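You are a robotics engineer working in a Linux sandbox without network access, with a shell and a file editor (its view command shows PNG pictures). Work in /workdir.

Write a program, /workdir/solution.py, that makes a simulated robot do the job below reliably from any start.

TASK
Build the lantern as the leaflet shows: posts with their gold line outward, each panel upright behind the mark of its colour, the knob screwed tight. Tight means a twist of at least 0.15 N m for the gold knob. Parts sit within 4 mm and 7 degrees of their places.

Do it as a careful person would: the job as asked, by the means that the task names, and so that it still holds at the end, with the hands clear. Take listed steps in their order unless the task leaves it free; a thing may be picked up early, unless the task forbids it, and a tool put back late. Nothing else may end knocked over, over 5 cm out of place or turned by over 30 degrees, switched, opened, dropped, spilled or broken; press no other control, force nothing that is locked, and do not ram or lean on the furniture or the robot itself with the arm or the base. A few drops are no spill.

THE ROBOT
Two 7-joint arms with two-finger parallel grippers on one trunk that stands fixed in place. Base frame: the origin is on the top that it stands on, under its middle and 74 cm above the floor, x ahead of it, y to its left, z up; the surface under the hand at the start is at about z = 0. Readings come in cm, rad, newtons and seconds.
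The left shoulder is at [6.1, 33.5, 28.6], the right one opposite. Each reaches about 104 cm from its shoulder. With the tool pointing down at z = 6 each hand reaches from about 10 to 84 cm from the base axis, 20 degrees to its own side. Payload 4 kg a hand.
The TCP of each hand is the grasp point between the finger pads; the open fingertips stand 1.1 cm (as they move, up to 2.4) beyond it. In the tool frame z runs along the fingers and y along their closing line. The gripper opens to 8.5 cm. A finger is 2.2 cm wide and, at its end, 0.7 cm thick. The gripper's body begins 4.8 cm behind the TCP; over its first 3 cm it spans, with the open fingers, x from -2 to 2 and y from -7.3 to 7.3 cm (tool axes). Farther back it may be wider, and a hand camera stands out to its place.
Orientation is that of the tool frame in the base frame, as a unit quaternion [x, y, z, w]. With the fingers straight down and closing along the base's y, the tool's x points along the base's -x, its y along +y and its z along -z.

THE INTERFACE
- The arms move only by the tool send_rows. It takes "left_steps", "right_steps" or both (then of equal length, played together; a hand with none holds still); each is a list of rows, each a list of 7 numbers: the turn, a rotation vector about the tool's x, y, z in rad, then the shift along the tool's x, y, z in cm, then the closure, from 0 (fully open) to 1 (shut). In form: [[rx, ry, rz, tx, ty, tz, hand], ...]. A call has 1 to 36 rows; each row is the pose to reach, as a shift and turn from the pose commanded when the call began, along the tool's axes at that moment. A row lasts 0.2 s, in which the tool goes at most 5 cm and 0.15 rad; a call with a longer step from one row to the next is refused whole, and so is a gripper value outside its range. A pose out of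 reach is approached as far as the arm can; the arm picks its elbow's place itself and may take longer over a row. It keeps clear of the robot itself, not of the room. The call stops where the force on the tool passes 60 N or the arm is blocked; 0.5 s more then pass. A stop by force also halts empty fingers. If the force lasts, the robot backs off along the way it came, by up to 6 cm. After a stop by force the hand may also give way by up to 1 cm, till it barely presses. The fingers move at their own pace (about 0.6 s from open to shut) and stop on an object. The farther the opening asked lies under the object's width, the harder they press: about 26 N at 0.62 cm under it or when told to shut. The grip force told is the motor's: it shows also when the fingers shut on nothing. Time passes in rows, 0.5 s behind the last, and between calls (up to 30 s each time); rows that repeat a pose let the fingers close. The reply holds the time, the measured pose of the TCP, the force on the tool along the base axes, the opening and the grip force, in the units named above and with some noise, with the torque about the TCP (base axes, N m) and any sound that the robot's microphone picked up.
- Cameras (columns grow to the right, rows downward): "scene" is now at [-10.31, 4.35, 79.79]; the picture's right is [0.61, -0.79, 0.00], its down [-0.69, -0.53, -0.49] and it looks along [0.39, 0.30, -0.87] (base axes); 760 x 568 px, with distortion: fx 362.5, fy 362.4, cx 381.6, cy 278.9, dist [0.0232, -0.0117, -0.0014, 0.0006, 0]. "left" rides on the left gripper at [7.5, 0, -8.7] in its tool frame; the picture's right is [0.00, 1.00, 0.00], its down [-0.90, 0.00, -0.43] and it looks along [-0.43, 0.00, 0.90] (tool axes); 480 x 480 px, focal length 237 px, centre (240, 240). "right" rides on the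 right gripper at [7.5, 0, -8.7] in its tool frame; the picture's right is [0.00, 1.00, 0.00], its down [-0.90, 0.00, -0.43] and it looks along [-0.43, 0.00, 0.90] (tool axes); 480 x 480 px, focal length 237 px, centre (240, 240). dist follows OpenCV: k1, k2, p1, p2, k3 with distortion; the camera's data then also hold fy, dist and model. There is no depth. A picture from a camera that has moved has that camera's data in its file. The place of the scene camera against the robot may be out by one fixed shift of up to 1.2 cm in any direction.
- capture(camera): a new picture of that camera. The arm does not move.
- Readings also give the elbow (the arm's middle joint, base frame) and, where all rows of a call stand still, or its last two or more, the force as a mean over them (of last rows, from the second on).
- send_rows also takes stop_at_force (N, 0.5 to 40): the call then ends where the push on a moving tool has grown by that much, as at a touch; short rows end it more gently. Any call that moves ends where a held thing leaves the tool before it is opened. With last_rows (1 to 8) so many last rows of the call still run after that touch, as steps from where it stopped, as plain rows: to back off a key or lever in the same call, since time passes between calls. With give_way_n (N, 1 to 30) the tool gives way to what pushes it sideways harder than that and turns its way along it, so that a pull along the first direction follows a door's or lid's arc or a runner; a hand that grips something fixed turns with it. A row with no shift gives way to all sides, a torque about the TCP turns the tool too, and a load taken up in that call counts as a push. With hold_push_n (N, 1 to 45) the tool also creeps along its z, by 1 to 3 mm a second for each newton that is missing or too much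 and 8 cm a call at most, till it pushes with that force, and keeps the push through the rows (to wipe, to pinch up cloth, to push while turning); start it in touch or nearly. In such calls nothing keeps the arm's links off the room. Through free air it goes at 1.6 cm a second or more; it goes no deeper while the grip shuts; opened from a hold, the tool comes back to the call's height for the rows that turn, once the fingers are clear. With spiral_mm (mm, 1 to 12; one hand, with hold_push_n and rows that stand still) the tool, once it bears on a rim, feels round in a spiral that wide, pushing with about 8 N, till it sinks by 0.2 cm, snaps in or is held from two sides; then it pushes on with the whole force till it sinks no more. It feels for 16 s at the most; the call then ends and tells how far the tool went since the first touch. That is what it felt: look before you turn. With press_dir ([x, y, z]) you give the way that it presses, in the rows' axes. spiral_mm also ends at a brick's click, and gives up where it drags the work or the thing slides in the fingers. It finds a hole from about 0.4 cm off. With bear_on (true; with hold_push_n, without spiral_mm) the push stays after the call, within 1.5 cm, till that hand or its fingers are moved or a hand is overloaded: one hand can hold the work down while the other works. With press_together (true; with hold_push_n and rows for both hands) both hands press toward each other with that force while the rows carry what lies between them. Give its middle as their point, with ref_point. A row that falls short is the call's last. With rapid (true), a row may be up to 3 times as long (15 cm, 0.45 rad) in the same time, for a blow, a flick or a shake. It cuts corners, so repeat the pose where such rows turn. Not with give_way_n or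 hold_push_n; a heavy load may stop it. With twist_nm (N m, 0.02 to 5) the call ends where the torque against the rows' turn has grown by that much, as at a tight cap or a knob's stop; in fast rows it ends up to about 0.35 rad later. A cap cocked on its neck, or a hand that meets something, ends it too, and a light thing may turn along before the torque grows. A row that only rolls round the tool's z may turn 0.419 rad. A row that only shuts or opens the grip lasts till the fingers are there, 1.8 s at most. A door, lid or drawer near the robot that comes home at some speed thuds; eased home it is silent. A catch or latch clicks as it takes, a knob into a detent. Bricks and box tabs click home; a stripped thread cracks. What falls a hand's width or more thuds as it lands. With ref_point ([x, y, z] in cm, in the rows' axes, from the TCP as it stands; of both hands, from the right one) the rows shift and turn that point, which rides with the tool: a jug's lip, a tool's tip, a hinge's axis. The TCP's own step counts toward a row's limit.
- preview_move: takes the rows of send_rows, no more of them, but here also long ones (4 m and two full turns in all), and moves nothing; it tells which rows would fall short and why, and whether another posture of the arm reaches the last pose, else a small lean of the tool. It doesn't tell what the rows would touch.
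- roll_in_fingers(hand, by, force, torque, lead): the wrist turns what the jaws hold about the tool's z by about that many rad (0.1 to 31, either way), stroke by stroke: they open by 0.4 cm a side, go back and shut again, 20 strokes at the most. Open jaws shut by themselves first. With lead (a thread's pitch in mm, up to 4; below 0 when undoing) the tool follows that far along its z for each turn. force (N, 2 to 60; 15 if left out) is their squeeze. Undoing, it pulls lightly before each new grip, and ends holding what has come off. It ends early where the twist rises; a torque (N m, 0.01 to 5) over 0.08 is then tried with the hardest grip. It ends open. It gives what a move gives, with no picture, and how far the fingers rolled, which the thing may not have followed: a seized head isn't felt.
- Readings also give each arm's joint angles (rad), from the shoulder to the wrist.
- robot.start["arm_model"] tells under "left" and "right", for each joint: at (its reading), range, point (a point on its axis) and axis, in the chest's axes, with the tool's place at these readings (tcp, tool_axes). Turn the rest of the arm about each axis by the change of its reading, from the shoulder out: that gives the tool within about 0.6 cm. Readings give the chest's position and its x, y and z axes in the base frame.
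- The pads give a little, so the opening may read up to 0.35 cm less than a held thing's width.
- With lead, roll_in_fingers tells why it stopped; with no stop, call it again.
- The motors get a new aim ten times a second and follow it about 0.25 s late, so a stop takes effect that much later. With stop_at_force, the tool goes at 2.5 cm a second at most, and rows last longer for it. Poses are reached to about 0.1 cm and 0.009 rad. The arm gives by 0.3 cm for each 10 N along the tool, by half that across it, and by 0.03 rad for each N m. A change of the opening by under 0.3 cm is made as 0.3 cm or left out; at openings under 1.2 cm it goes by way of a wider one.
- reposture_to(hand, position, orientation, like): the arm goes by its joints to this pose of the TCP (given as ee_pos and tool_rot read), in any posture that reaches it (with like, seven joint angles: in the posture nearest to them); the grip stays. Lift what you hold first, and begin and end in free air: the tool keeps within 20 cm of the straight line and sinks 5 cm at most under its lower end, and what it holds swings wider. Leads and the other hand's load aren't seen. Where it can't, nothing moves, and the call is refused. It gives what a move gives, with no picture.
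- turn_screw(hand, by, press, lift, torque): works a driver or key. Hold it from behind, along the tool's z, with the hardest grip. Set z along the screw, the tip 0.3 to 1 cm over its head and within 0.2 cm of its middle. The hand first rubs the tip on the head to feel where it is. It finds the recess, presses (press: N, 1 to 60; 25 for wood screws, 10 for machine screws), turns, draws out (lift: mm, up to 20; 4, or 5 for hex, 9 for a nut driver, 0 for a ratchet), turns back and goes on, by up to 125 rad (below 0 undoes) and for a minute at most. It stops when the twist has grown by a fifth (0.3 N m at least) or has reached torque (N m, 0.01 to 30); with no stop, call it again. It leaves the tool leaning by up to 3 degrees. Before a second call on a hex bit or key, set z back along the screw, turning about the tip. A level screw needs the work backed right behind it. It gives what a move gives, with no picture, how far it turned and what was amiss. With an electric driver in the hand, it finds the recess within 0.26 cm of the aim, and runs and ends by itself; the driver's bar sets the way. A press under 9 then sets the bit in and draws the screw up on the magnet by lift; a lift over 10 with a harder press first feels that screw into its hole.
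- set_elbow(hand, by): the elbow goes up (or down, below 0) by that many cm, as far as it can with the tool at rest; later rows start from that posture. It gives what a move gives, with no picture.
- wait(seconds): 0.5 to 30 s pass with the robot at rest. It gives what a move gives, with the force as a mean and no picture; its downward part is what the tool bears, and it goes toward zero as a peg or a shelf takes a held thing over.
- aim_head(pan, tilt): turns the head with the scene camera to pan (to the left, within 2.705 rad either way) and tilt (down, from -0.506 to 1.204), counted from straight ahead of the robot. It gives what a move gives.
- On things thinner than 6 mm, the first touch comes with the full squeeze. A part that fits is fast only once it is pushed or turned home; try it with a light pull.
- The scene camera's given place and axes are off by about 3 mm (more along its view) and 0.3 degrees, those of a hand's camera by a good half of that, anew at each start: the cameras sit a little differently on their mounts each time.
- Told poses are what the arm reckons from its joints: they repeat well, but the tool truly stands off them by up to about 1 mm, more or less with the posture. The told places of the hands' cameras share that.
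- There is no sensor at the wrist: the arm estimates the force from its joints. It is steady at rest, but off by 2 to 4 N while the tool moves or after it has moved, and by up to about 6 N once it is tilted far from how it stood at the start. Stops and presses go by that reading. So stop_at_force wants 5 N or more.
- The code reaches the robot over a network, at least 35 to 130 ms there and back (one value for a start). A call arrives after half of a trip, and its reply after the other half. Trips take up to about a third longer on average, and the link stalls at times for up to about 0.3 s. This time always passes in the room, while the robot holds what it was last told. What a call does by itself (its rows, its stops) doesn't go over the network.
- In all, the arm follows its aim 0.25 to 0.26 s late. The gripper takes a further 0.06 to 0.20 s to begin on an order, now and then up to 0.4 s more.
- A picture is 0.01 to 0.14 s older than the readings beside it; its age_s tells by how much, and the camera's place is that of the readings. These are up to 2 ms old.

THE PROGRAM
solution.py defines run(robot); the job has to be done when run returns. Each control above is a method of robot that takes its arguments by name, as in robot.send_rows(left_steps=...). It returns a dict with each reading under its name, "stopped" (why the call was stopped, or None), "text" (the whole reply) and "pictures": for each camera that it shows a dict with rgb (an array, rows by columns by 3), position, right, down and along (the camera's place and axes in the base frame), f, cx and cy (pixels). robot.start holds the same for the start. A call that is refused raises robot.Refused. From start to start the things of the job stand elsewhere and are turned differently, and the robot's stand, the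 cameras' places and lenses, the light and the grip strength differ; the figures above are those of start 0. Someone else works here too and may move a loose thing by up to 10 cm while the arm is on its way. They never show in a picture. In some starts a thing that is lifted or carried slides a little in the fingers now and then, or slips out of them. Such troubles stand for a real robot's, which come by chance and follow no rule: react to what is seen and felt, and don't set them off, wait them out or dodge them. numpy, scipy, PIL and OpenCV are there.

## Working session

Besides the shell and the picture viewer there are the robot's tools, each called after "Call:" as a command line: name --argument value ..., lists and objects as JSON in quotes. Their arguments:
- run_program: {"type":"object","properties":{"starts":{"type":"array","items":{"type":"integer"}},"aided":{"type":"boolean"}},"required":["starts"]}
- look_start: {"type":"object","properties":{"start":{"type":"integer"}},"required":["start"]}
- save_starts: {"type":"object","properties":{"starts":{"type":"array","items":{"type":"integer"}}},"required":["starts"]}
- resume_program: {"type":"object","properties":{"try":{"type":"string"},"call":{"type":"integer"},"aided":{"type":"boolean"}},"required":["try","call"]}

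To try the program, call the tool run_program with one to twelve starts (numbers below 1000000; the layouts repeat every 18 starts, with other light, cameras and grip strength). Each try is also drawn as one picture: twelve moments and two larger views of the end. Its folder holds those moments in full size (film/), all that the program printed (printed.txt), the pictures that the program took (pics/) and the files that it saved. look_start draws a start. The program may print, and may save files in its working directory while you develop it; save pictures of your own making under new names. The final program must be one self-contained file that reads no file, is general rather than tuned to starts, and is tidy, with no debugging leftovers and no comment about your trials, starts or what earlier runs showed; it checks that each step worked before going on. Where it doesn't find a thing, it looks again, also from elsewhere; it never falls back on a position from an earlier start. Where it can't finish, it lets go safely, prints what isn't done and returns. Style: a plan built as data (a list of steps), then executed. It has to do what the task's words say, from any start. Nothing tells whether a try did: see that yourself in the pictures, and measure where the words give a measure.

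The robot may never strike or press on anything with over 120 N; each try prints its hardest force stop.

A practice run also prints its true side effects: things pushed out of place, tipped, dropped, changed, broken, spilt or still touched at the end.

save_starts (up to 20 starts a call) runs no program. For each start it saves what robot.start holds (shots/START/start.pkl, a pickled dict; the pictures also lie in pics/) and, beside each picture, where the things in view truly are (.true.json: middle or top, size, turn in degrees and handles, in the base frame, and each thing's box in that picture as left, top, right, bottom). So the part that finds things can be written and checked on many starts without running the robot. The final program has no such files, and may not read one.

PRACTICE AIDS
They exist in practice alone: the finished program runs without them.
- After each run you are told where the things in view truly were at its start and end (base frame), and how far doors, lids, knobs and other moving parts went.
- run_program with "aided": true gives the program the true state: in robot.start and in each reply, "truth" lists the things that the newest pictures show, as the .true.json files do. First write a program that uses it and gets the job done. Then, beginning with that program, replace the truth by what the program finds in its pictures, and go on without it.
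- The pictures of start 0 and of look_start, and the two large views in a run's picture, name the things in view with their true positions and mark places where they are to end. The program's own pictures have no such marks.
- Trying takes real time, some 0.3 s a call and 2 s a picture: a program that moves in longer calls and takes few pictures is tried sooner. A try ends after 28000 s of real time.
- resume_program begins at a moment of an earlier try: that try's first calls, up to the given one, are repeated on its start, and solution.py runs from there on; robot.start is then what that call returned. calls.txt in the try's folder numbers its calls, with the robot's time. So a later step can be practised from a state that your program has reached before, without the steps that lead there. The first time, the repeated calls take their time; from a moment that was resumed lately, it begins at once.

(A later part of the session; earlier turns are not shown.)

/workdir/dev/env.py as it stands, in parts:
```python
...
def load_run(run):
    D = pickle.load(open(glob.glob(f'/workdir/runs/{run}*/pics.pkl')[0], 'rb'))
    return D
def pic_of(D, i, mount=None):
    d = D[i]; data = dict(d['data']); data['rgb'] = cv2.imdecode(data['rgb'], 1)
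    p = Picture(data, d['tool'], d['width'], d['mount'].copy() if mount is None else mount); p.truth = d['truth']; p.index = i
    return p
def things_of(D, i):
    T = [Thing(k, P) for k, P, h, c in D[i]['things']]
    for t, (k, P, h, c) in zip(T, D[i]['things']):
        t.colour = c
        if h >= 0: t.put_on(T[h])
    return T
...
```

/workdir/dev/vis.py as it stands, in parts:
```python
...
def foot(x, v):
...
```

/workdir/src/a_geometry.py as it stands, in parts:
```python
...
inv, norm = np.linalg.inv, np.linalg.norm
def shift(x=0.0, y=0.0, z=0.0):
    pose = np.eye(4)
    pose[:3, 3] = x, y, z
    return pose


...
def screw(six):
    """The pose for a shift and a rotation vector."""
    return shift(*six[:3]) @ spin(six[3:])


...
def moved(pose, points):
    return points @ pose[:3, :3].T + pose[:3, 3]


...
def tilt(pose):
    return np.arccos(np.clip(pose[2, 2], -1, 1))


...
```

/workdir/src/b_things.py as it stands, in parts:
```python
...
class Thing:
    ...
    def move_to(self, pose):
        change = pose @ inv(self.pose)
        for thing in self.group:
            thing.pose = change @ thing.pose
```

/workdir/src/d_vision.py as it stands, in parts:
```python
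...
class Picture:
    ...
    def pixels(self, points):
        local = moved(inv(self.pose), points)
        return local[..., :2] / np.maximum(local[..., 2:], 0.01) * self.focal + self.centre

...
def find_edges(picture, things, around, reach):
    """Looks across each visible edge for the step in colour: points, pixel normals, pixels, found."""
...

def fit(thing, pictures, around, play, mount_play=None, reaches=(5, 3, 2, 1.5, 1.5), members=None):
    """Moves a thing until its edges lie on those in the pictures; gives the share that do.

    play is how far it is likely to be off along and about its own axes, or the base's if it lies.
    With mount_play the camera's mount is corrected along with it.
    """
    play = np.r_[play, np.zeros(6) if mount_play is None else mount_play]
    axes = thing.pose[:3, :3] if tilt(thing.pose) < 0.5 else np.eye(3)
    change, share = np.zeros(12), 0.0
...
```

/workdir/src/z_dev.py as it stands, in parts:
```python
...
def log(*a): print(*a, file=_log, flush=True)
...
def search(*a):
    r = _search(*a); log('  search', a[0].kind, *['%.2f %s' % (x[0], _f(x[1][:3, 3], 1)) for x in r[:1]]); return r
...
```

```bash
cd /workdir && sed -n '/^READ_FOOT/,/^READ_POSTS/p' runs/021_start8/log.txt | grep -A5 "^READ_FOOT" | cut -c1-130 | head -24; echo; grep -B7 "TROUBLE check_seated" runs/021_start11/log.txt | cut -c1-130 | head -18; echo;  sed -n '/^SCREW_KNOB/,$p' runs/021_start14/log.txt | grep -v "fit [^fk]" | cut -c1-200 | head -40
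```

```text
READ_FOOT #19
  fit foot [10, 11, 12] share 0.45 d [0.19 -0.06 0.00] [0 0 6] z 0.00 TRUE-est [-0.04 0.15 0.05] yaw -0.3 tilt 0
  search foot 0.58 [53.4 53.6 0.0]
  fit foot [10, 11, 12] share 0.44 d [-0.11 -0.02 0.00] [0 0 21] z 0.00 TRUE-est [-0.07 0.14 0.05] yaw -0.3 tilt 0
  fit foot [10, 11, 12] share 0.45 d [0.09 -0.04 0.00] [0 0 79] z 0.00 TRUE-est [-0.07 0.15 0.05] yaw 0.0 tilt 0
  fit foot [10, 11, 12] share 0.27 d [-0.24 0.03 0.00] [0 0 10] z 0.00 TRUE-est [-0.13 -1.37 0.05] yaw 10.6 tilt 0
--
READ_FOOT #32
  fit foot [16, 17, 18] share 0.42 d [0.08 0.16 0.00] [0 0 2] z 0.00 TRUE-est [0.06 0.01 0.05] yaw -0.5 tilt 0
  search foot 0.59 [53.5 53.5 0.0]
  fit foot [16, 17, 18] share 0.42 d [-0.04 0.21 0.00] [0 0 5] z 0.00 TRUE-est [0.00 0.04 0.05] yaw -0.6 tilt 0
  fit foot [16, 17, 18] share 0.43 d [-0.08 0.07 0.00] [0 0 66] z 0.00 TRUE-est [-0.00 0.05 0.05] yaw -0.4 tilt 0
  fit foot [16, 17, 18] share 0.28 d [-0.30 0.08 0.00] [0 0 26] z 0.00 TRUE-est [-0.52 -1.19 0.05] yaw 0.0 tilt 0
--
READ_FOOT #44
  fit foot [22, 23, 24] share 0.41 d [0.04 0.07 0.00] [0 0 0] z 0.00 TRUE-est [0.06 -0.02 0.05] yaw -0.6 tilt 0
  search foot 0.59 [53.4 53.7 0.0]
  fit foot [22, 23, 24] share 0.39 d [-0.10 0.13 0.00] [0 0 10] z 0.00 TRUE-est [0.02 0.00 0.05] yaw -0.6 tilt 0
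  fit foot [22, 23, 24] share 0.41 d [0.01 0.03 0.00] [0 0 86] z 0.00 TRUE-est [0.04 0.07 0.05] yaw 0.0 tilt 0
  TROUBLE read_foot the foot is not where it was
--
READ_FOOT #56
  fit foot [28, 29, 30] share 0.45 d [-0.10 -0.12 0.00] [0 0 -5] z 0.00 TRUE-est [-0.06 0.13 0.05] yaw -0.4 tilt 0
  fit foot [28, 29, 30] share 0.90 d [0.11 0.09 0.00] [0 0 -5] z 0.00 TRUE-est [-0.01 0.00 0.05] yaw -0.1 tilt 0

  agree foot 0.26
LOWER #496
  fit crown [127] share 0.94 d [-0.01 -0.02 0.01] [0 0 1] z 22.52 TRUE-est [0.07 0.02 -0.02] yaw 0.3 tilt 0
CHECK_SEATED #506 crown
  fit foot [128, 129] share 0.69 d [0.05 -0.03 0.00] [0 0 0] z 0.00 TRUE-est [-0.10 -0.03 0.05] yaw 0.3 tilt 0
  agree foot 0.00
  search foot 0.23 [57.1 50.9 0.0]
  TROUBLE check_seated the foot is not where it was
--
   #665 send t1170 [57.45 51.75 22.80] e [0.10 -0.08 0.71] F [-2 -2 1] w 2.88 TOUCH
  fit roof [175] share 0.40 d [-0.02 -0.02 0.06] [0 -0 -3] z 17.60 TRUE-est [0.04 -0.03 -0.20] yaw -2.3 tilt 4
   #672 send t1179 [57.47 51.71 20.55] e [0.04 -0.14 0.57] F [-2 -0 2] w 2.88 TOUCH
CHECK_SEATED #674 roof
  fit foot [176, 177] share 0.91 d [0.01 -0.01 0.00] [0 0 -38] z 0.00 TRUE-est [0.02 -0.01 0.05] yaw 1.7 tilt 0
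  agree foot 0.00
  search foot 0.22 [53.5 55.2 0.0]
  TROUBLE check_seated the foot is not where it was

SCREW_KNOB #581 knob
 moves knob ['1.6@0'] q [-0.74 0.66 0.00 2.02 0.00 0.46 0.21] [-0.36 0.46 0.00 1.54 -0.00 1.15 -0.75] 0.2s
  fit knob [152, 153] share 0.80 d [0.01 0.04 0.00] [-0 0 -2] z -0.00 
  fit foot [154, 155, 156] share 0.63 d [-0.07 0.08 0.00] [0 0 40] z 0.00 TRUE-est [0.04 -0.04 0.05] yaw 0.4 tilt 0
  agree foot 0.27
LOWER #601
  fit knob [157] share 0.88 d [0.01 -0.01 0.03] [-0 0 -0] z 22.75 
   #605 send t1052 [50.19 49.64 22.40] e [0.04 -0.01 0.26] F [1 -1 1] w 2.81 TOUCH
   #606 roll t1102 [50.16 49.59 22.21] e  F [-1 1 1] w 4.16 fingers rolled: 12.566 strokes: 5
   #607 roll t1162 [50.21 49.56 21.97] e  F [-0 -0 -0] w 4.16 fingers rolled: 12.566 strokes: 5
   #608 roll t1218 [50.19 49.59 21.90] e  F [1 -1 1] w 4.19 fingers rolled: 10.158 strokes: 5 stopped: the twist at the wrist rose to the torque asked for
  TROUBLE screw_knob the arm fell short of its aim
RECOVER #610
  fit foot [162, 163, 164] share 0.64 d [0.01 -0.08 0.00] [0 0 -5] z 0.00 TRUE-est [-0.01 0.02 0.05] yaw -0.3 tilt 0
  agree foot 0.37
SCREW_KNOB #627 knob
 moves knob ['0.4@0'] q [-0.36 0.46 0.00 1.55 -0.00 1.13 -1.83] [-0.36 0.46 0.00 1.55 -0.00 1.13 -1.83] 0.2s
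  fit foot [165, 166] share 0.81 d [0.06 0.11 0.00] [0 0 -46] z 0.00 TRUE-est [0.01 -0.11 0.05] yaw 2.3 tilt 0
  agree foot 0.00
  search foot 0.25 [50.1 48.7 0.0]
  TROUBLE screw_knob the foot is not where it was
RECOVER #634
  fit foot [171, 172, 173] share 0.63 d [0.00 0.01 0.00] [0 0 -5] z 0.00 TRUE-est [-0.00 0.00 0.05] yaw -0.0 tilt 0
  agree foot 0.38
SCREW_KNOB #650 knob
 moves knob ['0.5@0'] q [-0.36 0.46 0.00 1.55 -0.00 1.13 -0.78] [-0.36 0.46 0.00 1.55 -0.00 1.13 -0.78] 0.1s
  fit foot [174, 175] share 0.79 d [0.07 0.08 0.00] [0 0 -42] z 0.00 TRUE-est [-0.02 -0.10 0.05] yaw 2.4 tilt 0
  agree foot 0.00
  search foot 0.25 [50.2 49.4 0.0]
  TROUBLE screw_knob the foot is not where it was
RECOVER #657
  fit foot [180, 181, 182] share 0.65 d [-0.01 -0.00 0.00] [0 0 -3] z 0.00 TRUE-est [0.00 0.01 0.05] yaw 0.1 tilt 0
  agree foot 0.36
SCREW_KNOB #673 knob
 moves knob ['0.7@0'] q [-0.36 0.46 0.00 1.55 0.00 1.13 0.80] [-0.36 0.46 0.00 1.55 0.00 1.13 0.80] 0.1s
  fit foot [183, 184] share 0.83 d [0.09 0.03 0.00] [0 0 -39] z 0.00 TRUE-est [-0.05 -0.06 0.05] yaw 2.4 tilt 0
  agree foot 0.00
  search foot 0.27 [50.0 49.6 0.0]
  TROUBLE screw_knob the foot is not where it was
RECOVER #680
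```

```bash
cd /workdir && sed -n '608,611p' runs/021_start14/calls.txt | cut -c1-330; for s in 2 6 13; do grep -A12 "rose to the torque" runs/021_start$s/log.txt | grep -v "  fit [^fk]" | cut -c1-150 | head -8; done;  grep -A22 "^LOWER #628" runs/021_start11/log.txt | cut -c1-130 | sed 's/send t[0-9]* //'
```

```text
608 1218.4 s roll_in_fingers
609 1220.0 s send_rows
610 1223.6 s send_rows
611 1227.0 s send_rows
   #678 roll t1342 [54.09 47.98 21.88] e  F [-1 0 1] w 4.09 fingers rolled: 10.751 strokes: 6 stopped: the twist at the wrist rose to the torque asked
  twist 0.04 [-0.2  0.6 -0.6] 21.96 -0.918
  twist 0.07 [-3.1 -0.5  9.9] 21.96 -0.92
  twist 0.32 [-3.5  0.   9.3] 21.96 -0.806
  twist 0.25 [-3.1 -0.5  8.9] 21.95 -0.691
  twist 0.36 [-0.4  1.7  9. ] 21.87 -0.572
  TROUBLE screw_knob the arm fell short of its aim
RECOVER #712
   #759 roll t1528 [53.41 48.07 22.13] e  F [-2 1 -1] w 4.2 fingers rolled: 10.804 strokes: 6 stopped: the twist at the wrist rose to the torque asked
  twist -0.11 [-1.1  0.9 -0.2] 22.14 -0.981
  twist -0.09 [-3.4  0.   9.6] 22.12 -0.981
  twist -0.05 [-5.4 -0.3  9.5] 22.07 -0.869
  twist -0.04 [-3.   0.9  8.3] 22.04 -0.752
  twist 0.07 [-3.8  0.9  9.2] 22.02 -0.639
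  twist 0.03 [-3.4 -0.2  8.6] 21.96 -0.518
  twist -0.12 [-3.9  0.5  8.9] 21.8 -0.407
   #654 roll t1305 [50.26 48.43 22.10] e  F [1 2 -1] w 4.08 fingers rolled: 9.983 strokes: 5 stopped: the twist at the wrist rose to the torque asked 
  TROUBLE screw_knob the arm fell short of its aim
RECOVER #656
  fit foot [174, 175, 176] share 0.72 d [0.01 -0.00 0.00] [0 0 3] z 0.00 TRUE-est [-0.13 -0.06 0.05] yaw -0.4 tilt 0
  agree foot 0.44
SCREW_KNOB #673 knob
 moves knob ['0.6@0'] q [-0.34 0.46 0.00 1.56 0.00 1.13 0.87] [-0.34 0.46 0.00 1.56 0.00 1.13 0.87] 0.1s
  fit foot [177, 178] share 0.86 d [-0.01 0.03 0.00] [0 0 -2] z 0.00 TRUE-est [-0.10 -0.07 0.05] yaw -0.2 tilt 0
LOWER #628
  fit roof [166] share 0.89 d [0.02 0.06 -0.05] [-0 0 -3] z 21.91 TRUE-est [0.02 -0.08 -0.01] yaw 0.2 tilt 0
   #633 [57.56 51.57 23.36] e [0.02 -0.01 1.05] F [-1 2 2] w 2.91 TOUCH
  fit roof [167] share 0.91 d [-0.02 0.05 0.02] [0 0 -7] z 17.90 TRUE-est [0.09 -0.01 -0.00] yaw -0.2 tilt 0
   #637 [57.62 51.60 23.42] e [-0.06 0.00 1.13] F [-2 0 2] w 2.91 TOUCH
  fit roof [168] share 0.92 d [-0.01 0.05 0.03] [0 0 -3] z 17.85 TRUE-est [0.09 -0.01 0.05] yaw -0.5 tilt 1
   #641 [57.62 51.63 23.44] e [-0.01 -0.08 1.18] F [-5 -1 2] w 2.91 TOUCH
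  fit roof [169] share 0.83 d [-0.03 -0.02 0.03] [0 0 -1] z 17.85 TRUE-est [0.16 -0.00 0.05] yaw -0.3 tilt 1
   #645 [57.58 51.74 23.43] e [0.08 0.10 1.20] F [-2 1 0] w 2.88 TOUCH
  fit roof [170] share 0.25 d [-0.00 -0.04 0.31] [-0 -0 -5] z 18.25 TRUE-est [0.18 -0.11 -0.35] yaw -2.6 tilt 5
   #649 [57.58 51.58 23.43] e [0.02 0.04 1.52] F [-2 -1 2] w 2.88 TOUCH
  fit roof [171] share 0.24 d [-0.03 -0.03 -0.14] [0 -0 -3] z 18.14 TRUE-est [0.15 -0.09 -0.14] yaw -3.4 tilt 3
   #653 [57.61 51.60 23.43] e [-0.12 -0.06 1.38] F [-1 0 1] w 2.88 TOUCH
  fit roof [172] share 0.34 d [-0.01 -0.01 -0.02] [0 -0 -8] z 17.99 TRUE-est [0.11 -0.04 -0.19] yaw -2.4 tilt 3
   #657 [57.61 51.73 23.43] e [-0.04 -0.09 1.36] F [-3 -2 1] w 2.88 TOUCH
  fit roof [173] share 0.42 d [-0.01 -0.01 0.00] [0 -0 -8] z 17.99 TRUE-est [0.13 0.03 -0.19] yaw -2.1 tilt 3
   #661 [57.61 51.72 23.43] e [0.12 -0.16 1.36] F [-3 -3 1] w 2.88 TOUCH
  fit roof [174] share 0.45 d [-0.01 0.01 -0.02] [0 -0 -7] z 18.02 TRUE-est [0.04 0.02 -0.12] yaw -1.4 tilt 3
   #665 [57.45 51.75 22.80] e [0.10 -0.08 0.71] F [-2 -2 1] w 2.88 TOUCH
  fit roof [175] share 0.40 d [-0.02 -0.02 0.06] [0 -0 -3] z 17.60 TRUE-est [0.04 -0.03 -0.20] yaw -2.3 tilt 4
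   #672 [57.47 51.71 20.55] e [0.04 -0.14 0.57] F [-2 -0 2] w 2.88 TOUCH
CHECK_SEATED #674 roof
  fit foot [176, 177] share 0.91 d [0.01 -0.01 0.00] [0 0 -38] z 0.00 TRUE-est [0.02 -0.01 0.05] yaw 1.7 tilt 0
```

```bash
cd /workdir && cat > dev/stops.py <<'EOF'
import sys,re
kinds=sys.argv[1].split(',')
for f in sys.argv[2:]:
    L=open(f+'/log.txt').read().split('\n'); out=[]
    for i,l in enumerate(L):
        if l.startswith('LOWER') and L[i+1].startswith('  fit') and L[i+1].split()[1] in kinds:
            j=i+2; z=[]
            while j<len(L) and L[j].startswith(' '):
                m=re.search(r' z (\S+) (TRUE-est \[(.*?)\])?',L[j])
                if m: z.append('%.1f'%(float(m[1])-.5+(float(m[3].split()[2]) if m[3] else 0)))
                j+=1
            k=i-1
            while 'fit foot' not in L[k]: k-=1
            fe=re.search(r'TRUE-est \[(\S+ \S+)',L[k]); pe=re.search(r'TRUE-est \[(\S+ \S+)',L[i+1])
            if z: out.append('%s foot(%s) part(%s) %s'%(L[i+1].split()[1],fe and fe[1],pe and pe[1],' '.join(z[:8])))
    if out: print(f.split('/')[-1][4:],' | '.join(out))
EOF
python dev/stops.py lamp,crown,roof,knob runs/021_start*; python dev/stops.py panel,post runs/021_start* | cut -c1-420
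```

```text
start11 roof foot(-0.12 -0.11) part(0.09 -0.04) -0.5 -0.5 -0.5 -0.5 0.8 | roof foot(-0.17 -0.13) part(0.10 0.01) -0.5 -0.5 -0.5 -0.5 0.8 | roof foot(-0.07 -0.12) part(0.02 -0.08) 17.4 17.4 17.4 17.4 17.5 17.3 17.3 17.4
start13 lamp foot(-0.08 0.02) part(0.05 -0.31) 19.6 19.7 | crown foot(0.01 -0.06) part(-0.06 -0.08) 13.0 | roof foot(-0.04 -0.01) part(-0.13 0.03) -0.5 -0.5 -0.5 -0.5 -0.5
start2 knob foot(-0.03 0.08) part(-0.29 0.15) -0.5 -0.5 -0.5 0.8 | knob foot(0.00 0.02) part(0.02 0.02) -0.5 -0.5 -0.5
start5 crown foot(-0.23 0.09) part(0.02 -0.01) 18.7 18.9 18.6 18.8 18.7 18.7 18.7 18.7 | roof foot(-0.08 -0.03) part(0.01 -0.01) 16.0 15.9 15.8
start6 roof foot(-0.18 0.15) part(-0.00 0.06) -0.5 -0.5 -0.5 -0.5 0.8 | roof foot(-0.14 0.03) part(0.08 0.11) -0.5 -0.5 -0.5 -0.5 0.8 | roof foot(-0.18 0.05) part(-0.03 0.06) 17.4 17.4 17.4 16.0 15.9 15.8 | knob foot(-0.01 0.11) part(0.03 -0.00) -0.5 -0.5 -0.5
start8 lamp foot(-0.04 0.00) part(0.04 -0.21) 2.0
start10 post foot(0.03 0.01) part(0.01 0.02) 0.6 0.6 0.7 0.6 0.6 | panel foot(0.05 -0.09) part(0.36 0.04) 13.9 13.9 13.9 13.9 13.9 13.8 13.9 12.7
start14 post foot(0.04 -0.05) part(0.12 0.08) 0.6 0.6 0.6
start15 panel foot(0.07 -0.04) part(0.03 -0.04) 2.0 2.0 2.0 2.0 2.0 2.0 2.1 2.0 | panel foot(0.07 -0.04) part(0.49 -0.37) 2.2 2.3 2.2 2.2 2.2 2.2 2.2 2.2
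start2 panel foot(-0.03 0.00) part(-0.08 -0.02) 2.1 2.0 2.0 2.0 2.0 2.0
start4 panel foot(-0.01 0.03) part(0.24 0.15) 2.0 2.1 2.1 2.1 2.1 2.1 2.1 2.0 | panel foot(-0.01 0.03) part(0.43 -0.55) 2.2 2.2 2.2 2.2 2.2 2.2 2.2 2.2
start5 panel foot(-0.13 0.09) part(0.02 -0.00) 2.0 2.1 2.0 2.0 2.0 2.1
start8 panel foot(-0.06 0.06) part(0.24 0.08) 13.0 13.0 13.0 | panel foot(-0.07 0.02) part(0.08 0.29) 14.1 12.9 12.9 13.0 12.9 13.0 12.9 12.8 | panel foot(-0.07 0.02) part(-0.53 0.29) 2.3 2.2 2.2 2.3 2.3
```

```bash
cd /workdir && grep -h "twist \|roll t\|SCREW\|TROUBLE screw" runs/021_start6/log.txt runs/021_start13/log.txt runs/021_start2/log.txt | cut -c1-120 | sed 's/fingers rolled//; s/strokes.*//' | awk '/twist -?[0-9]/{printf "%s/%s/%s ", $2,$(NF-1),$NF; next}{print}' | cut -c1-330 | head -50; cat dev/patch_knob.py | head -40
```

```text
SCREW_KNOB #709 knob
   #757 roll t1405 [53.45 48.02 22.33] e  F [-2 1 0] w 4.2 : 12.566 
   #758 roll t1464 [53.47 48.06 22.24] e  F [-2 0 -0] w 4.2 : 12.566 
   #759 roll t1528 [53.41 48.07 22.13] e  F [-2 1 -1] w 4.2 : 10.804 
-0.11/22.14/-0.981 -0.09/22.12/-0.981 -0.05/22.07/-0.869 -0.04/22.04/-0.752 0.07/22.02/-0.639 0.03/21.96/-0.518 -0.12/21.8/-0.407 -0.05/21.62/-0.288 -0.04/21.47/-0.171 0.05/21.41/-0.052 0.15/21.4/0.054 0.05/21.41/0.171 0.15/21.41/0.286 0.18/21.41/0.408   TROUBLE screw_knob the arm fell short of its aim
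SCREW_KNOB #863 knob
  TROUBLE screw_knob the foot is not where it was
SCREW_KNOB #886 knob
  TROUBLE screw_knob the foot is not where it was
SCREW_KNOB #909 knob
  TROUBLE screw_knob the foot is not where it was
SCREW_KNOB #932 knob
  TROUBLE screw_knob the foot is not where it was
SCREW_KNOB #627 knob
   #652 roll t1191 [50.18 48.46 22.27] e  F [1 0 0] w 4.16 : 12.566 
   #653 roll t1250 [50.25 48.45 22.15] e  F [1 0 -2] w 4.12 : 12.566 
   #654 roll t1305 [50.26 48.43 22.10] e  F [1 2 -1] w 4.08 : 9.983 
  TROUBLE screw_knob the arm fell short of its aim
SCREW_KNOB #673 knob
  TROUBLE screw_knob the foot is not where it was
SCREW_KNOB #696 knob
  TROUBLE screw_knob the foot is not where it was
SCREW_KNOB #719 knob
   #728 roll t1464 [50.21 48.46 21.94] e  F [1 2 1] w 4.16 : 0.017 
0.04/21.94/-0.866 0.07/21.94/-0.867 0.05/21.94/-0.75 0.12/21.93/-0.642 -0.01/21.93/-0.525 -0.02/21.91/-0.417 -0.05/21.82/-0.298 -0.09/21.77/-0.176 -0.07/21.69/-0.066 0.14/21.65/0.044 0.12/21.6/0.159 0.05/21.59/0.272 0.11/21.55/0.387 0.07/21.47/0.51   TROUBLE screw_knob the arm fell short of its aim
SCREW_KNOB #832 knob
   #841 roll t1639 [50.42 48.52 21.94] e  F [-1 0 0] w 4.16 : 0.0 
-0.08/21.95/-1.031 -0.09/21.93/-1.03 -0.06/21.86/-0.922 0.23/21.8/-0.812   TROUBLE screw_knob the arm fell short of its aim
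SCREW_KNOB #591 knob
  TROUBLE screw_knob the robot refused a move (it found no way there; nothing moved)
SCREW_KNOB #626 knob
   #676 roll t1228 [54.10 47.94 22.25] e  F [-0 1 1] w 4.09 : 12.566 
   #677 roll t1287 [54.12 47.94 22.10] e  F [-1 0 0] w 4.09 : 12.566 
   #678 roll t1342 [54.09 47.98 21.88] e  F [-1 0 1] w 4.09 : 10.751 
0.04/21.96/-0.918 0.07/21.96/-0.92 0.32/21.96/-0.806 0.25/21.95/-0.691 0.36/21.87/-0.572   TROUBLE screw_knob the arm fell short of its aim
SCREW_KNOB #728 knob
  TROUBLE screw_knob the foot is not where it was
SCREW_KNOB #751 knob
   #760 roll t1491 [54.14 47.97 21.95] e  F [0 2 1] w 4.23 : 0.017 
0.10/21.98/-0.998 -0.00/21.98/-0.997 0.16/21.95/-0.888 0.26/21.93/-0.773 0.24/21.91/-0.66 0.33/21.89/-0.545 0.47/21.88/-0.429   TROUBLE screw_knob the arm fell short of its aim
SCREW_KNOB #822 knob
  TROUBLE screw_knob the foot is not where it was

DEV_WRAP = ['survey', 'read_foot', 'read_posts', 'read_panels', 'set_aside', 'assemble', 'lower', 'check_seated']
_run0 = run
def run(robot):
    _run0(robot)
    job = _J[0]
    move, seat = job.fetch(KNOB); _verbose[0] = True
    seat = job.the('foot').pose @ seat @ inv(job.load.pose)
    job.arm.go(shift(z=0.7) @ seat)
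    log('SEAT', seat[:3, 3])
    job.arm.line(shift(z=-1.5) @ seat, step=0.1, stop_at_force=7)
    job.picture()
    for i in range(3):
        job.arm.call('roll_in_fingers', None, hand='left', by=6.28, force=15, lead=1.0)
        p = job.picture(); log([t for t in p.truth if 'knob' in t['name']])
```

```bash
cd /workdir && cat > dev/t11.py <<'EOF'
exec(open('/workdir/dev/env.py').read())
for s in (2,6,13,14):
    D=load_run('021_start%d'%s); last=None; out=[]
    for d in D:
        k=[t for t in d['truth'] if 'knob' in t['name'] and t['centre'][2]>19]; f=[t for t in d['truth'] if 'foot' in t['name']]; r=[t for t in d['truth'] if 'roof' in t['name']]
        if k and f and r:
            v=(k[0]['centre'][2],round((k[0]['yaw']-f[0]['yaw'])%360),round(f[0]['yaw']),round((r[0]['yaw']-f[0]['yaw']+30)%60-30))
            if v!=last: out.append('#%d %s'%(d['call'],v)); last=v; K=k[0]
    print(s,' '.join(out))
print(K)
EOF
python dev/t11.py; grep -h "heard" runs/021_start*/log.txt | sed 's/.*heard/heard/' | cut -c1-30 | sort | uniq -c
```

```text
2 #665 (24.4, 89, 45, -1) #670 (24.3, 89, 45, -1) #716 (20.7, 176, 45, -1) #810 (20.7, 151, 45, -1)
6 #746 (24.3, 151, 1, 0) #751 (24.4, 151, 1, 0) #753 (24.3, 151, 1, 0) #851 (20.7, 204, 1, -1)
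13 #641 (24.4, 350, -61, 0) #646 (24.3, 350, -61, 0) #648 (24.4, 350, -61, 0) #661 (20.7, 91, -61, 0) #820 (20.7, 36, -62, 0)
14 
{'name': 'gold knob', 'centre': [50.3, 48.5, 20.7], 'size': [2.8, 2.7, 3.3], 'yaw': -26.0, 'tilt': 0, 'foot_top_z': [19.1, 22.4]}
      1 heard: thud stopped (left hand
      2 heard: thud, thud
```

```bash
cd /workdir && python - <<'EOF'
p='src/d_vision.py'; s=open(p).read()
a=s.index('def fit(')
s=s[:a]+'''def fit(thing, pictures, around, play, frame=None, mount_play=(0,) * 6, reaches=(5, 3, 2, 1.5, 1.5), members=None):
    """Moves a thing until its edges lie on those in the pictures; gives the share that do.

    play is how far it is likely to be off along and about the axes of frame, by default its own pose.
    With mount_play the camera's mount is corrected along with it.
    """
    frame, play = thing.pose if frame is None else frame, np.r_[play, mount_play]
    axes, start, change, share = frame[:3, :3], inv(frame) @ thing.pose, np.zeros(12), 0.0
    for reach in reaches if pictures else ():
        rows, misses, expected = [], [], 0
        pivot = frame[:3, 3] + axes @ (change * play)[:3]
        for picture in pictures:
            point, normal, pixel, found = find_edges(picture, members or thing.group, around, reach)
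            expected += len(point)
            point, normal, pixel, eye = point[found], normal[found], pixel[found], picture.pose
            local = moved(inv(eye), point)
            slope = np.c_[normal, -(normal * local[:, :2]).sum(1) / local[:, 2]] * picture.focal / local[:, 2:]
            push = slope @ eye[:3, :3].T
            rows.append(np.c_[push @ axes, np.cross(point - pivot, push) @ axes, -slope, -np.cross(local, slope)])
            misses.append(((pixel - picture.pixels(point)) * normal).sum(1))
        rows, misses = np.concatenate(rows) * play, np.concatenate(misses)
        if len(misses) < 8:
            return 0.0
        step = np.zeros(12)
        for scale in np.geomspace(reach, max(0.35, reach / 5), 6):
            weight = 1 / (1 + ((misses - rows @ step) / scale) ** 2) ** 2
            step = np.linalg.solve((rows.T * weight) @ rows + np.eye(12), (rows.T * weight) @ misses - change)
        share = (abs(misses - rows @ step) < 0.8).sum() / expected
        change += step
        thing.move_to(frame @ screw((change * play)[:6]) @ start)
        pictures[0].mount += (step * play)[6:]
    return share


def best_fit(thing, starts, *arguments, **options):
    """Fits a thing from several poses and leaves it at the best result; gives its share."""
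    results = []
    for start in starts:
        thing.move_to(start)
        results.append((fit(thing, *arguments, **options), thing.pose))
    share, pose = max(results, key=lambda result: result[0])
    thing.move_to(pose)
    return share
'''
open(p,'w').write(s)
EOF
cat > dev/t12.py <<'EOF'
exec(open('/workdir/dev/env.py').read())
def err(part,p):
    mid=moved(part.pose,part.shape.solid.middle); c=[t for t in p.truth if t['name'].endswith(part.kind)]
    if not c: return None
    t=min(c,key=lambda t:norm(mid-t['centre'])); return t['centre']-mid,t['tilt']
R={}
for f in sorted(glob.glob('/workdir/runs/021_*')):
    D=load_run(f.split('/')[-1]); calls=[int(l.split('#')[1]) for l in open(f+'/log.txt') if l.startswith('LOWER')]
    for i,d in enumerate(D):
        if d['load'] is None or d['call']-1 not in calls: continue
        T=things_of(D,i); part=T[d['load']]
        if part.kind in('panel',) or tilt(part.pose)>.2: continue
        p=pic_of(D,i); P0=part.pose; row=[f[-2:],i,err(part,p)]
        if row[2] is None: continue
        for play in ((0.15,0.03,0.3,0.003,0.02,0.01),(0.3,0.05,0.5,0.005,0.04,0.02)):
            s=best_fit(part,[shift(z=-k)@P0 for k in (0,.4,.8)],[p],[part],play,d['tool'],reaches=(6,4,2,1.5,1.5))
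            row+=[(s,err(part,p)[0],np.degrees(tilt(part.pose)))]
        R.setdefault(part.kind,[]).append(row)
for k,rows in R.items():
    print(k,len(rows))
    for j in (3,4):
        E=np.array([r[j][1] for r in rows]); print('  median',np.median(E,0),'sd',E.std(0),'tilt sd %.2f'%np.std([r[j][2]-r[2][1] for r in rows]),'min share %.2f'%min(r[j][0] for r in rows))
    for r in rows:
        if max(abs(r[2][0]))>.3 or max(abs(r[3][1]))>.27: print('   ',r[0],r[1],r[2][0].round(2),r[2][1],*['| %.2f %s %.1f'%(x[0],x[1].round(2),x[2]) for x in r[3:]])
EOF
python dev/t12.py
```

```text
lamp 11
  median [-0.001  0.058 -0.052] sd [0.038 0.08  0.032] tilt sd 0.30 min share 0.72
  median [ 0.013  0.077 -0.046] sd [0.044 0.078 0.032] tilt sd 0.31 min share 0.75
    13 21 [ 0.04 -0.32 -0.25] 1 | 0.82 [-0.03 -0.04 -0.01] 0.5 | 0.91 [-0.06  0.06 -0.07] 0.7
    t8 39 [ 0.07 -0.2  -0.69] 1 | 0.86 [ 0.04  0.06 -0.08] 0.5 | 0.94 [ 0.04  0.1  -0.1 ] 0.9
post 62
  median [ 0.022 -0.001 -0.013] sd [0.071 0.071 0.206] tilt sd 0.43 min share 0.42
  median [0.028 0.011 0.027] sd [0.086 0.075 0.176] tilt sd 0.50 min share 0.53
    13 49 [-0.17  0.12  0.3 ] 1 | 0.61 [-0.05  0.05  0.67] 0.8 | 0.59 [-0.07  0.06  0.33] 0.5
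    13 58 [0.08 0.16 0.19] 1 | 0.51 [0.09 0.07 0.76] 1.5 | 0.53 [0.08 0.08 0.99] 0.5
    14 29 [ 0.1   0.01 -0.04] 0 | 0.83 [ 0.2  -0.11  0.47] 0.4 | 0.80 [ 0.18 -0.07  0.24] 0.1
    t4 38 [-0.02 -0.04 -0.02] 0 | 0.42 [0.01 0.02 0.72] 0.2 | 0.68 [-0.05  0.08  0.05] 0.2
    t8 75 [0.02 0.11 0.13] 2 | 0.50 [0.02 0.07 0.5 ] 0.2 | 0.55 [-0.01  0.14  0.17] 0.3
crown 7
  median [ 0.013 -0.011 -0.051] sd [0.04  0.061 0.037] tilt sd 0.28 min share 0.90
  median [ 0.016 -0.012 -0.063] sd [0.039 0.059 0.036] tilt sd 0.27 min share 0.91
    13 128 [-0.07 -0.16 -0.63] 1 | 0.92 [-0.03 -0.01 -0.02] 0.5 | 0.91 [-0.03 -0.01 -0.02] 0.5
roof 12
  median [ 0.001  0.011 -0.011] sd [0.076 0.061 0.031] tilt sd 0.31 min share 0.37
  median [-0.001  0.008 -0.009] sd [0.069 0.06  0.034] tilt sd 0.25 min share 0.83
knob 5
  median [-0.048  0.032  0.02 ] sd [0.058 0.066 0.108] tilt sd 0.88 min share 0.52
  median [ 0.006  0.07  -0.027] sd [0.045 0.084 0.048] tilt sd 1.05 min share 0.63
```

```bash
cd /workdir; ls; ls src dev; wc -l src/*.py; cat src/a_geometry.py src/b_things.py
```

```text
dev
pics
runs
shots
solution.py
src
start0
dev:
a.png
b.png
base.py
build.sh
cal0.pkl
cal12.pkl
crop.py
env.py
exp_survey.py
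keep.pkl
kin.py
lows.py
m1.png
m2.png
mont.py
o.png
o1.txt
o2.txt
patch.py
patch_knob.py
sim.py
stops.py
t1.py
t10.py
t11.py
t12.py
t2.py
t3.py
t4.py
t5.py
t6.py
t7.py
t8.py
t9.py
vis.py

src:
a_geometry.py
b_things.py
c_arm.py
d_vision.py
e_plan.py
f_room.py
g_build.py
z_dev.py
  192 src/a_geometry.py
   96 src/b_things.py
  141 src/c_arm.py
  264 src/d_vision.py
  185 src/e_plan.py
  256 src/f_room.py
  362 src/g_build.py
   87 src/z_dev.py
 1583 total
"""Builds the six-sided lantern with the left arm and its hand camera.

Lengths are in cm and angles in rad; poses are 4 x 4 matrices in the base frame.
Every thing is a set of convex pieces, which serve to find it in pictures and to
keep the arm clear of it.
"""
from collections import namedtuple
from contextlib import suppress
from copy import copy
from functools import lru_cache
from itertools import combinations, product

import cv2
import numpy as np
from scipy.optimize import linear_sum_assignment
from scipy.sparse.csgraph import dijkstra
from scipy.spatial import ConvexHull, cKDTree
from scipy.spatial.transform import Rotation


class Trouble(Exception):
    """A step did not work out as planned."""


class NoWay(Trouble):
    """The arm can't get somewhere; nothing has moved."""


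class Slipped(Trouble):
    """The held part has left the fingers."""


# ---------------------------------------------------------------- geometry

X, Y, Z = np.eye(3)
DEG = np.pi / 180
SIXTH = np.pi / 3
inv, norm = np.linalg.inv, np.linalg.norm


def shift(x=0.0, y=0.0, z=0.0):
    pose = np.eye(4)
    pose[:3, 3] = x, y, z
    return pose


def spin(axis, angle=1.0):
    pose = np.eye(4)
    pose[:3, :3] = cv2.Rodrigues(np.asarray(axis, float) * angle)[0]
    return pose


def screw(six):
    """The pose for a shift and a rotation vector."""
    return shift(*six[:3]) @ spin(six[3:])


def unscrew(pose):
    return np.r_[pose[:3, 3], Rotation.from_matrix(pose[:3, :3]).as_rotvec()]


def moved(pose, points):
    return points @ pose[:3, :3].T + pose[:3, 3]


def thinned(points, pitch):
    return points[np.unique(np.round(points / pitch), axis=0, return_index=True)[1]]


def heading(pose):
    return np.arctan2(pose[1, 0], pose[0, 0])


def tilt(pose):
    return np.arccos(np.clip(pose[2, 2], -1, 1))


def turns(pose, count):
    return [pose @ spin(Z, k * 2 * np.pi / count) for k in range(count)]


def pointing_down(yaw, lean):
    """A tool that points down; a lean above 0 puts its camera on the under side."""
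    return spin(Z, yaw) @ spin(Y, np.pi - lean)


class Piece:
    """A convex solid of one colour."""

    def __init__(self, points, colour=None, pose=np.eye(4)):
        points = moved(pose, np.array(points, float))
        hull = ConvexHull(points)
        self.colour = colour
        self.corners = points[hull.vertices]
        self.triangles = points[hull.simplices]
        self.planes = hull.equations[np.unique(hull.equations.round(3) + 0.0, axis=0, return_index=True)[1]]

    def edges(self):
        """Each edge's two ends and the normals of its two faces."""
        on = abs(self.corners @ self.planes[:, :3].T + self.planes[:, 3]) < 2e-3
        for i, j in combinations(range(len(on)), 2):
            faces = self.planes[on[i] & on[j], :3]
            if len(faces) == 2:
                yield self.corners[i], self.corners[j], faces[0], faces[1]

    def skin(self, pitch):
        """Points all over the surface, about pitch apart."""
        points = []
        for a, b, c in self.triangles:
            n = int(np.ceil(max(norm(b - a), norm(c - a), norm(c - b)) / pitch))
            u, v = (np.array([(i, j) for i in range(n + 1) for j in range(n + 1 - i)]) / n).T
            points.append(a + u[:, None] * (b - a) + v[:, None] * (c - a))
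        return thinned(np.concatenate([self.corners] + points), pitch / 1.3)


def box(xs, ys, zs, colour=None, pose=np.eye(4)):
    """A box; a single number for xs or ys is a width about the middle."""
    xs, ys = ((-s / 2, s / 2) if np.isscalar(s) else s for s in (xs, ys))
    return Piece(list(product(xs, ys, zs)), colour, pose)


def lathe(sides, profile, colour=None, pose=np.eye(4)):
    """A many-sided solid from (radius, height) pairs, with a corner on the x axis."""
    angles = np.arange(sides) * 2 * np.pi / sides
    return Piece([(r * np.cos(a), r * np.sin(a), z) for r, z in profile for a in angles], colour, pose)


class Solid:
    """Several convex pieces, for quick tests on many points."""

    def __init__(self, pieces):
        self.pieces = pieces
        self.planes = np.concatenate([p.planes for p in pieces])
        self.firsts = np.cumsum([0] + [len(p.planes) for p in pieces[:-1]])
        self.corners = np.concatenate([p.corners for p in pieces])
        self.first_corners = np.cumsum([0] + [len(p.corners) for p in pieces[:-1]])
        self.low, self.high = self.corners.min(0), self.corners.max(0)
        self.middle = (self.low + self.high) / 2
        self.radius = norm(self.corners - self.middle, axis=1).max()

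    def distances(self, points):
        """From each point to each piece."""
        return np.maximum.reduceat(points @ self.planes[:, :3].T + self.planes[:, 3], self.firsts, axis=1)

    def hides(self, points, eye, slack=0.03):
        """Which points lie behind the solid as seen from the eye."""
        rays = points - eye
        height = self.planes[:, :3] @ eye + self.planes[:, 3] + slack
        rate = rays @ self.planes[:, :3].T
        cross = -height / np.where(abs(rate) < 1e-9, 1e-9, rate)
        enter = np.maximum.reduceat(np.where(rate <= -1e-9, cross, 0), self.firsts, axis=1)
        leave = np.minimum.reduceat(np.where(rate > -1e-9, cross, 1), self.firsts, axis=1)
        return (np.maximum(enter, 0) < np.minimum(leave, 1)).any(1)


# ---------------------------------------------------------------- the hand

OPEN = 8.5


def linkage(width):
    """The angle of the finger links and the place (y, z) of a fingertip's pivot."""
    angle = np.arccos((width / 2 - 0.57) / np.hypot(3.7, 4.4)) - np.arctan2(4.4, 3.7)
    return angle, np.array([width / 2 + 0.75, -7.75 + 3.7 * np.sin(angle) + 4.4 * np.cos(angle)])


def fingertip(width):
    """How far the fingertips stand beyond the TCP."""
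    return linkage(width)[1][1] + 4.45


@lru_cache(None)
def hand(width):
    """The gripper, its camera and the wrist in the tool frame."""
    angle, pivot = linkage(width)
    driver, spring = np.array([3.06, -8.35]), np.array([1.32, -7.75])
    knuckle = driver + 3.17 * np.array([np.cos(angle - 0.12), np.sin(angle - 0.12)])
    coupler = pivot + (1.8, -0.65)
    ring = np.array([(np.cos(a), np.sin(a)) for a in np.arange(8) * np.pi / 4])
    pad = [(width / 2 + y, pivot[1] + z) for y, z in ((0, 0.6), (0, 4.45), (0.7, 4.45), (1.35, 1.4))]
    outlines = [(1.1, pad),
                (1.35, [*(pivot + 0.6 * ring), *(coupler + 0.6 * ring), pad[3]]),
                (1.95, [*(pivot + 0.55 * ring), *(spring + 0.55 * ring)]),
                (1.4, [*(driver + 0.8 * ring), *(knuckle + 0.8 * ring), *(coupler + 0.6 * ring)])]
    fingers = [Piece([(x, side * y, z) for y, z in outline for x in (-half, half)])
               for half, outline in outlines for side in (-1, 1)]
    return Solid(fingers + [box(4.0, 4.6, (-8, -4.8)),
                            lathe(12, [(2.2, -6.5), (3.9, -9.5), (3.9, -14.2)]),
                            box((-5.7, 0), 5.0, (-13, -8)),
                            box((0, 10.0), 4.8, (-12.5, -8)),
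                            box((0, 8.5), 10.0, (-19.5, -14.5)),
                            lathe(10, [(5.0, -14.2), (5.0, -32)])])
# ---------------------------------------------------------------- the things

FOOT_TOP, ROD_TOP, RING = 2.0, 19.7, 7.2
TENON, SHOULDER, POST_LENGTH = 1.4, 12.35, 13.6
PANEL_HEIGHT, PLATE, ROOF_TOP = 10.8, 0.8, 4.6
CROWN_SEAT, ROOF_SEAT = FOOT_TOP - TENON + SHOULDER, 14.5
KNOB_SEAT = ROOF_SEAT + ROOF_TOP
CORNERS = [spin(Z, k * SIXTH) @ shift(RING) for k in range(6)]
SIDES = [spin(Z, (k + 0.5) * SIXTH) for k in range(6)]
POST_SLOTS = [shift(x, y, 0.9) for x, y in product((-2.5, 2.5), (-5.5, 0, 5.5))]
PANEL_SLOTS = [shift(x, y, 0.6) for x, y in product((-4.2, 4.2), (-4.0, 0, 4.0))]


def post_pieces():
    body = (TENON, SHOULDER)
    core = [(0.61, 0), (0.234, 0.655), (-0.684, 0.125), (-0.684, -0.125), (0.234, -0.655)]
    pieces = [Piece([(x, y, z) for x, y in core for z in body], "red"),
              box(1.08, 1.08, (0, TENON), "tan"),
              lathe(4, [(0.495, SHOULDER), (0.495, POST_LENGTH - 0.4), (0.18, POST_LENGTH)], "tan", spin(Z, np.pi / 4))]
    for side, rail in product((-1, 1), ((0.28, 0.53), (-0.53, -0.28))):
        pieces.append(box((0.3, 0.96), rail, body, "red", spin(Z, side * 2 * SIXTH)))
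    return pieces


class Shape:
    """What all things of one kind share: their solid, edges and points to look at."""

    def __init__(self, pieces, prints=(), repeat=2 * np.pi, pitch=1.0, rests=(np.eye(4),)):
        self.solid, self.repeat, self.rests = Solid(pieces), repeat, rests
        self.skin = thinned(np.concatenate([piece.skin(max(pitch, 0.9)) for piece in pieces]), 0.5)
        lines = [edge for piece in pieces for edge in piece.edges()]
        lines += [(a, b, Z, -Z) for piece in prints for a, b, *faces in piece.edges() if np.max(faces, axis=0)[2] > 0.99]
        edges = np.array([(a + (b - a) * part, (b - a) / norm(b - a), first, second) for a, b, first, second in lines
                          for part in np.linspace(0, 1, 2 * int(norm(b - a) / pitch * 2 + 1) + 1)[1::2]])
        point, _, first, second = edges.transpose(1, 0, 2)
        bare = [self.solid.distances(point + 0.02 * way).min(1) > 0
                for way in (first + second, 2 * first - second, 2 * second - first)]
        self.edges = edges[np.all(bare, axis=0) | ((first * second).sum(1) < -0.99)]
        probes = []
        for piece in [*pieces, *prints]:
            for point in piece.skin(pitch):
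                normal = piece.planes[piece.planes @ np.r_[point, 1] > -1e-3, :3].mean(0)
                inward = (piece.corners.mean(0) - point) * (0.12 if piece in pieces else 0.4)
                probes.append((point + inward, normal, piece.colour))
        self.probes, self.normals, self.colours = map(np.array, zip(*probes))


SHAPES = {
    "foot": Shape([lathe(6, [(9.2, 0), (9.2, FOOT_TOP)], "brown"), lathe(8, [(0.3, FOOT_TOP), (0.3, ROD_TOP)], "any")],
                  [box(1.2, 1.2, (FOOT_TOP - 0.02, FOOT_TOP), "any", corner) for corner in CORNERS]
                  + [box((6.8, 7.68), 3.68, (FOOT_TOP - 0.02, FOOT_TOP), "mark", side) for side in SIDES], SIXTH),
    "crown": Shape([lathe(6, [(9.0, 0), (9.0, PLATE)], "brown"), lathe(6, [(2.0, PLATE), (2.0, 2.55), (1.72, 2.8)], "brown")],
                   [box(0.86, 0.86, (PLATE - 0.02, PLATE), "brown", corner) for corner in CORNERS], SIXTH),
    "roof": Shape([lathe(6, [(10.0, 0), (10.0, 0.8), (2.4, 3.2)], "red"), lathe(20, [(1.46, 3.2), (1.46, ROOF_TOP)], "red")],
                  repeat=SIXTH),
    "lamp": Shape([lathe(24, [(2.02, 0), (2.02, 2.8)], "white"), lathe(24, [(1.62, 2.8), (1.45, 4.2), (0.87, 4.8)], "gold")],
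                  repeat=0, pitch=0.7),
    "knob": Shape([lathe(20, [(1.28, 0), (1.37, 0.12), (1.37, 1.35), (0.6, 1.8)], "gold"),
                   lathe(20, [(0.6, 1.8), (0.88, 2.28), (0.85, 2.72), (0.15, 3.3)], "gold")],
                  repeat=0, pitch=0.6, rests=(np.eye(4), shift(-1, 0, 1.33) @ spin(Y, np.pi / 2))),
    "post": Shape(post_pieces(), pitch=0.6),
    "panel": Shape([box(6.2, 0.4, (0, PANEL_HEIGHT), "any")], repeat=np.pi, pitch=0.8),
    "post rack": Shape([box(9.5, 15.9, (0, 2.4), "tan")], repeat=np.pi),
    "panel rack": Shape([box(17.0, 11.5, (0, 2.2), "tan")], repeat=np.pi),
    "carton": Shape([box(22.0, 15.0, (0, 12.0), "tan")], repeat=np.pi, pitch=2.5),
    "leaflet": Shape([Piece([(x, y, z) for x, z in ((7, 0), (-7, 0), (-7, 26.6)) for y in (-21, 21)], "white")], pitch=2.5),
}


class Thing:
    """One thing in the room; it moves with its holder, if it has one."""

    def __init__(self, kind, pose, holder=None):
        self.kind, self.shape, self.pose = kind, SHAPES[kind], pose
        self.holder, self.load, self.colour = None, [], None
        self.put_on(holder)

    def put_on(self, holder):
        if self.holder:
            self.holder.load.remove(self)
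        if holder:
            holder.load.append(self)
        self.holder = holder

    @property
    def group(self):
        return [self, *self.load]

    @property
    def place(self):
        return self.pose[:3, 3]

    def move_to(self, pose):
        change = pose @ inv(self.pose)
        for thing in self.group:
            thing.pose = change @ thing.pose
```

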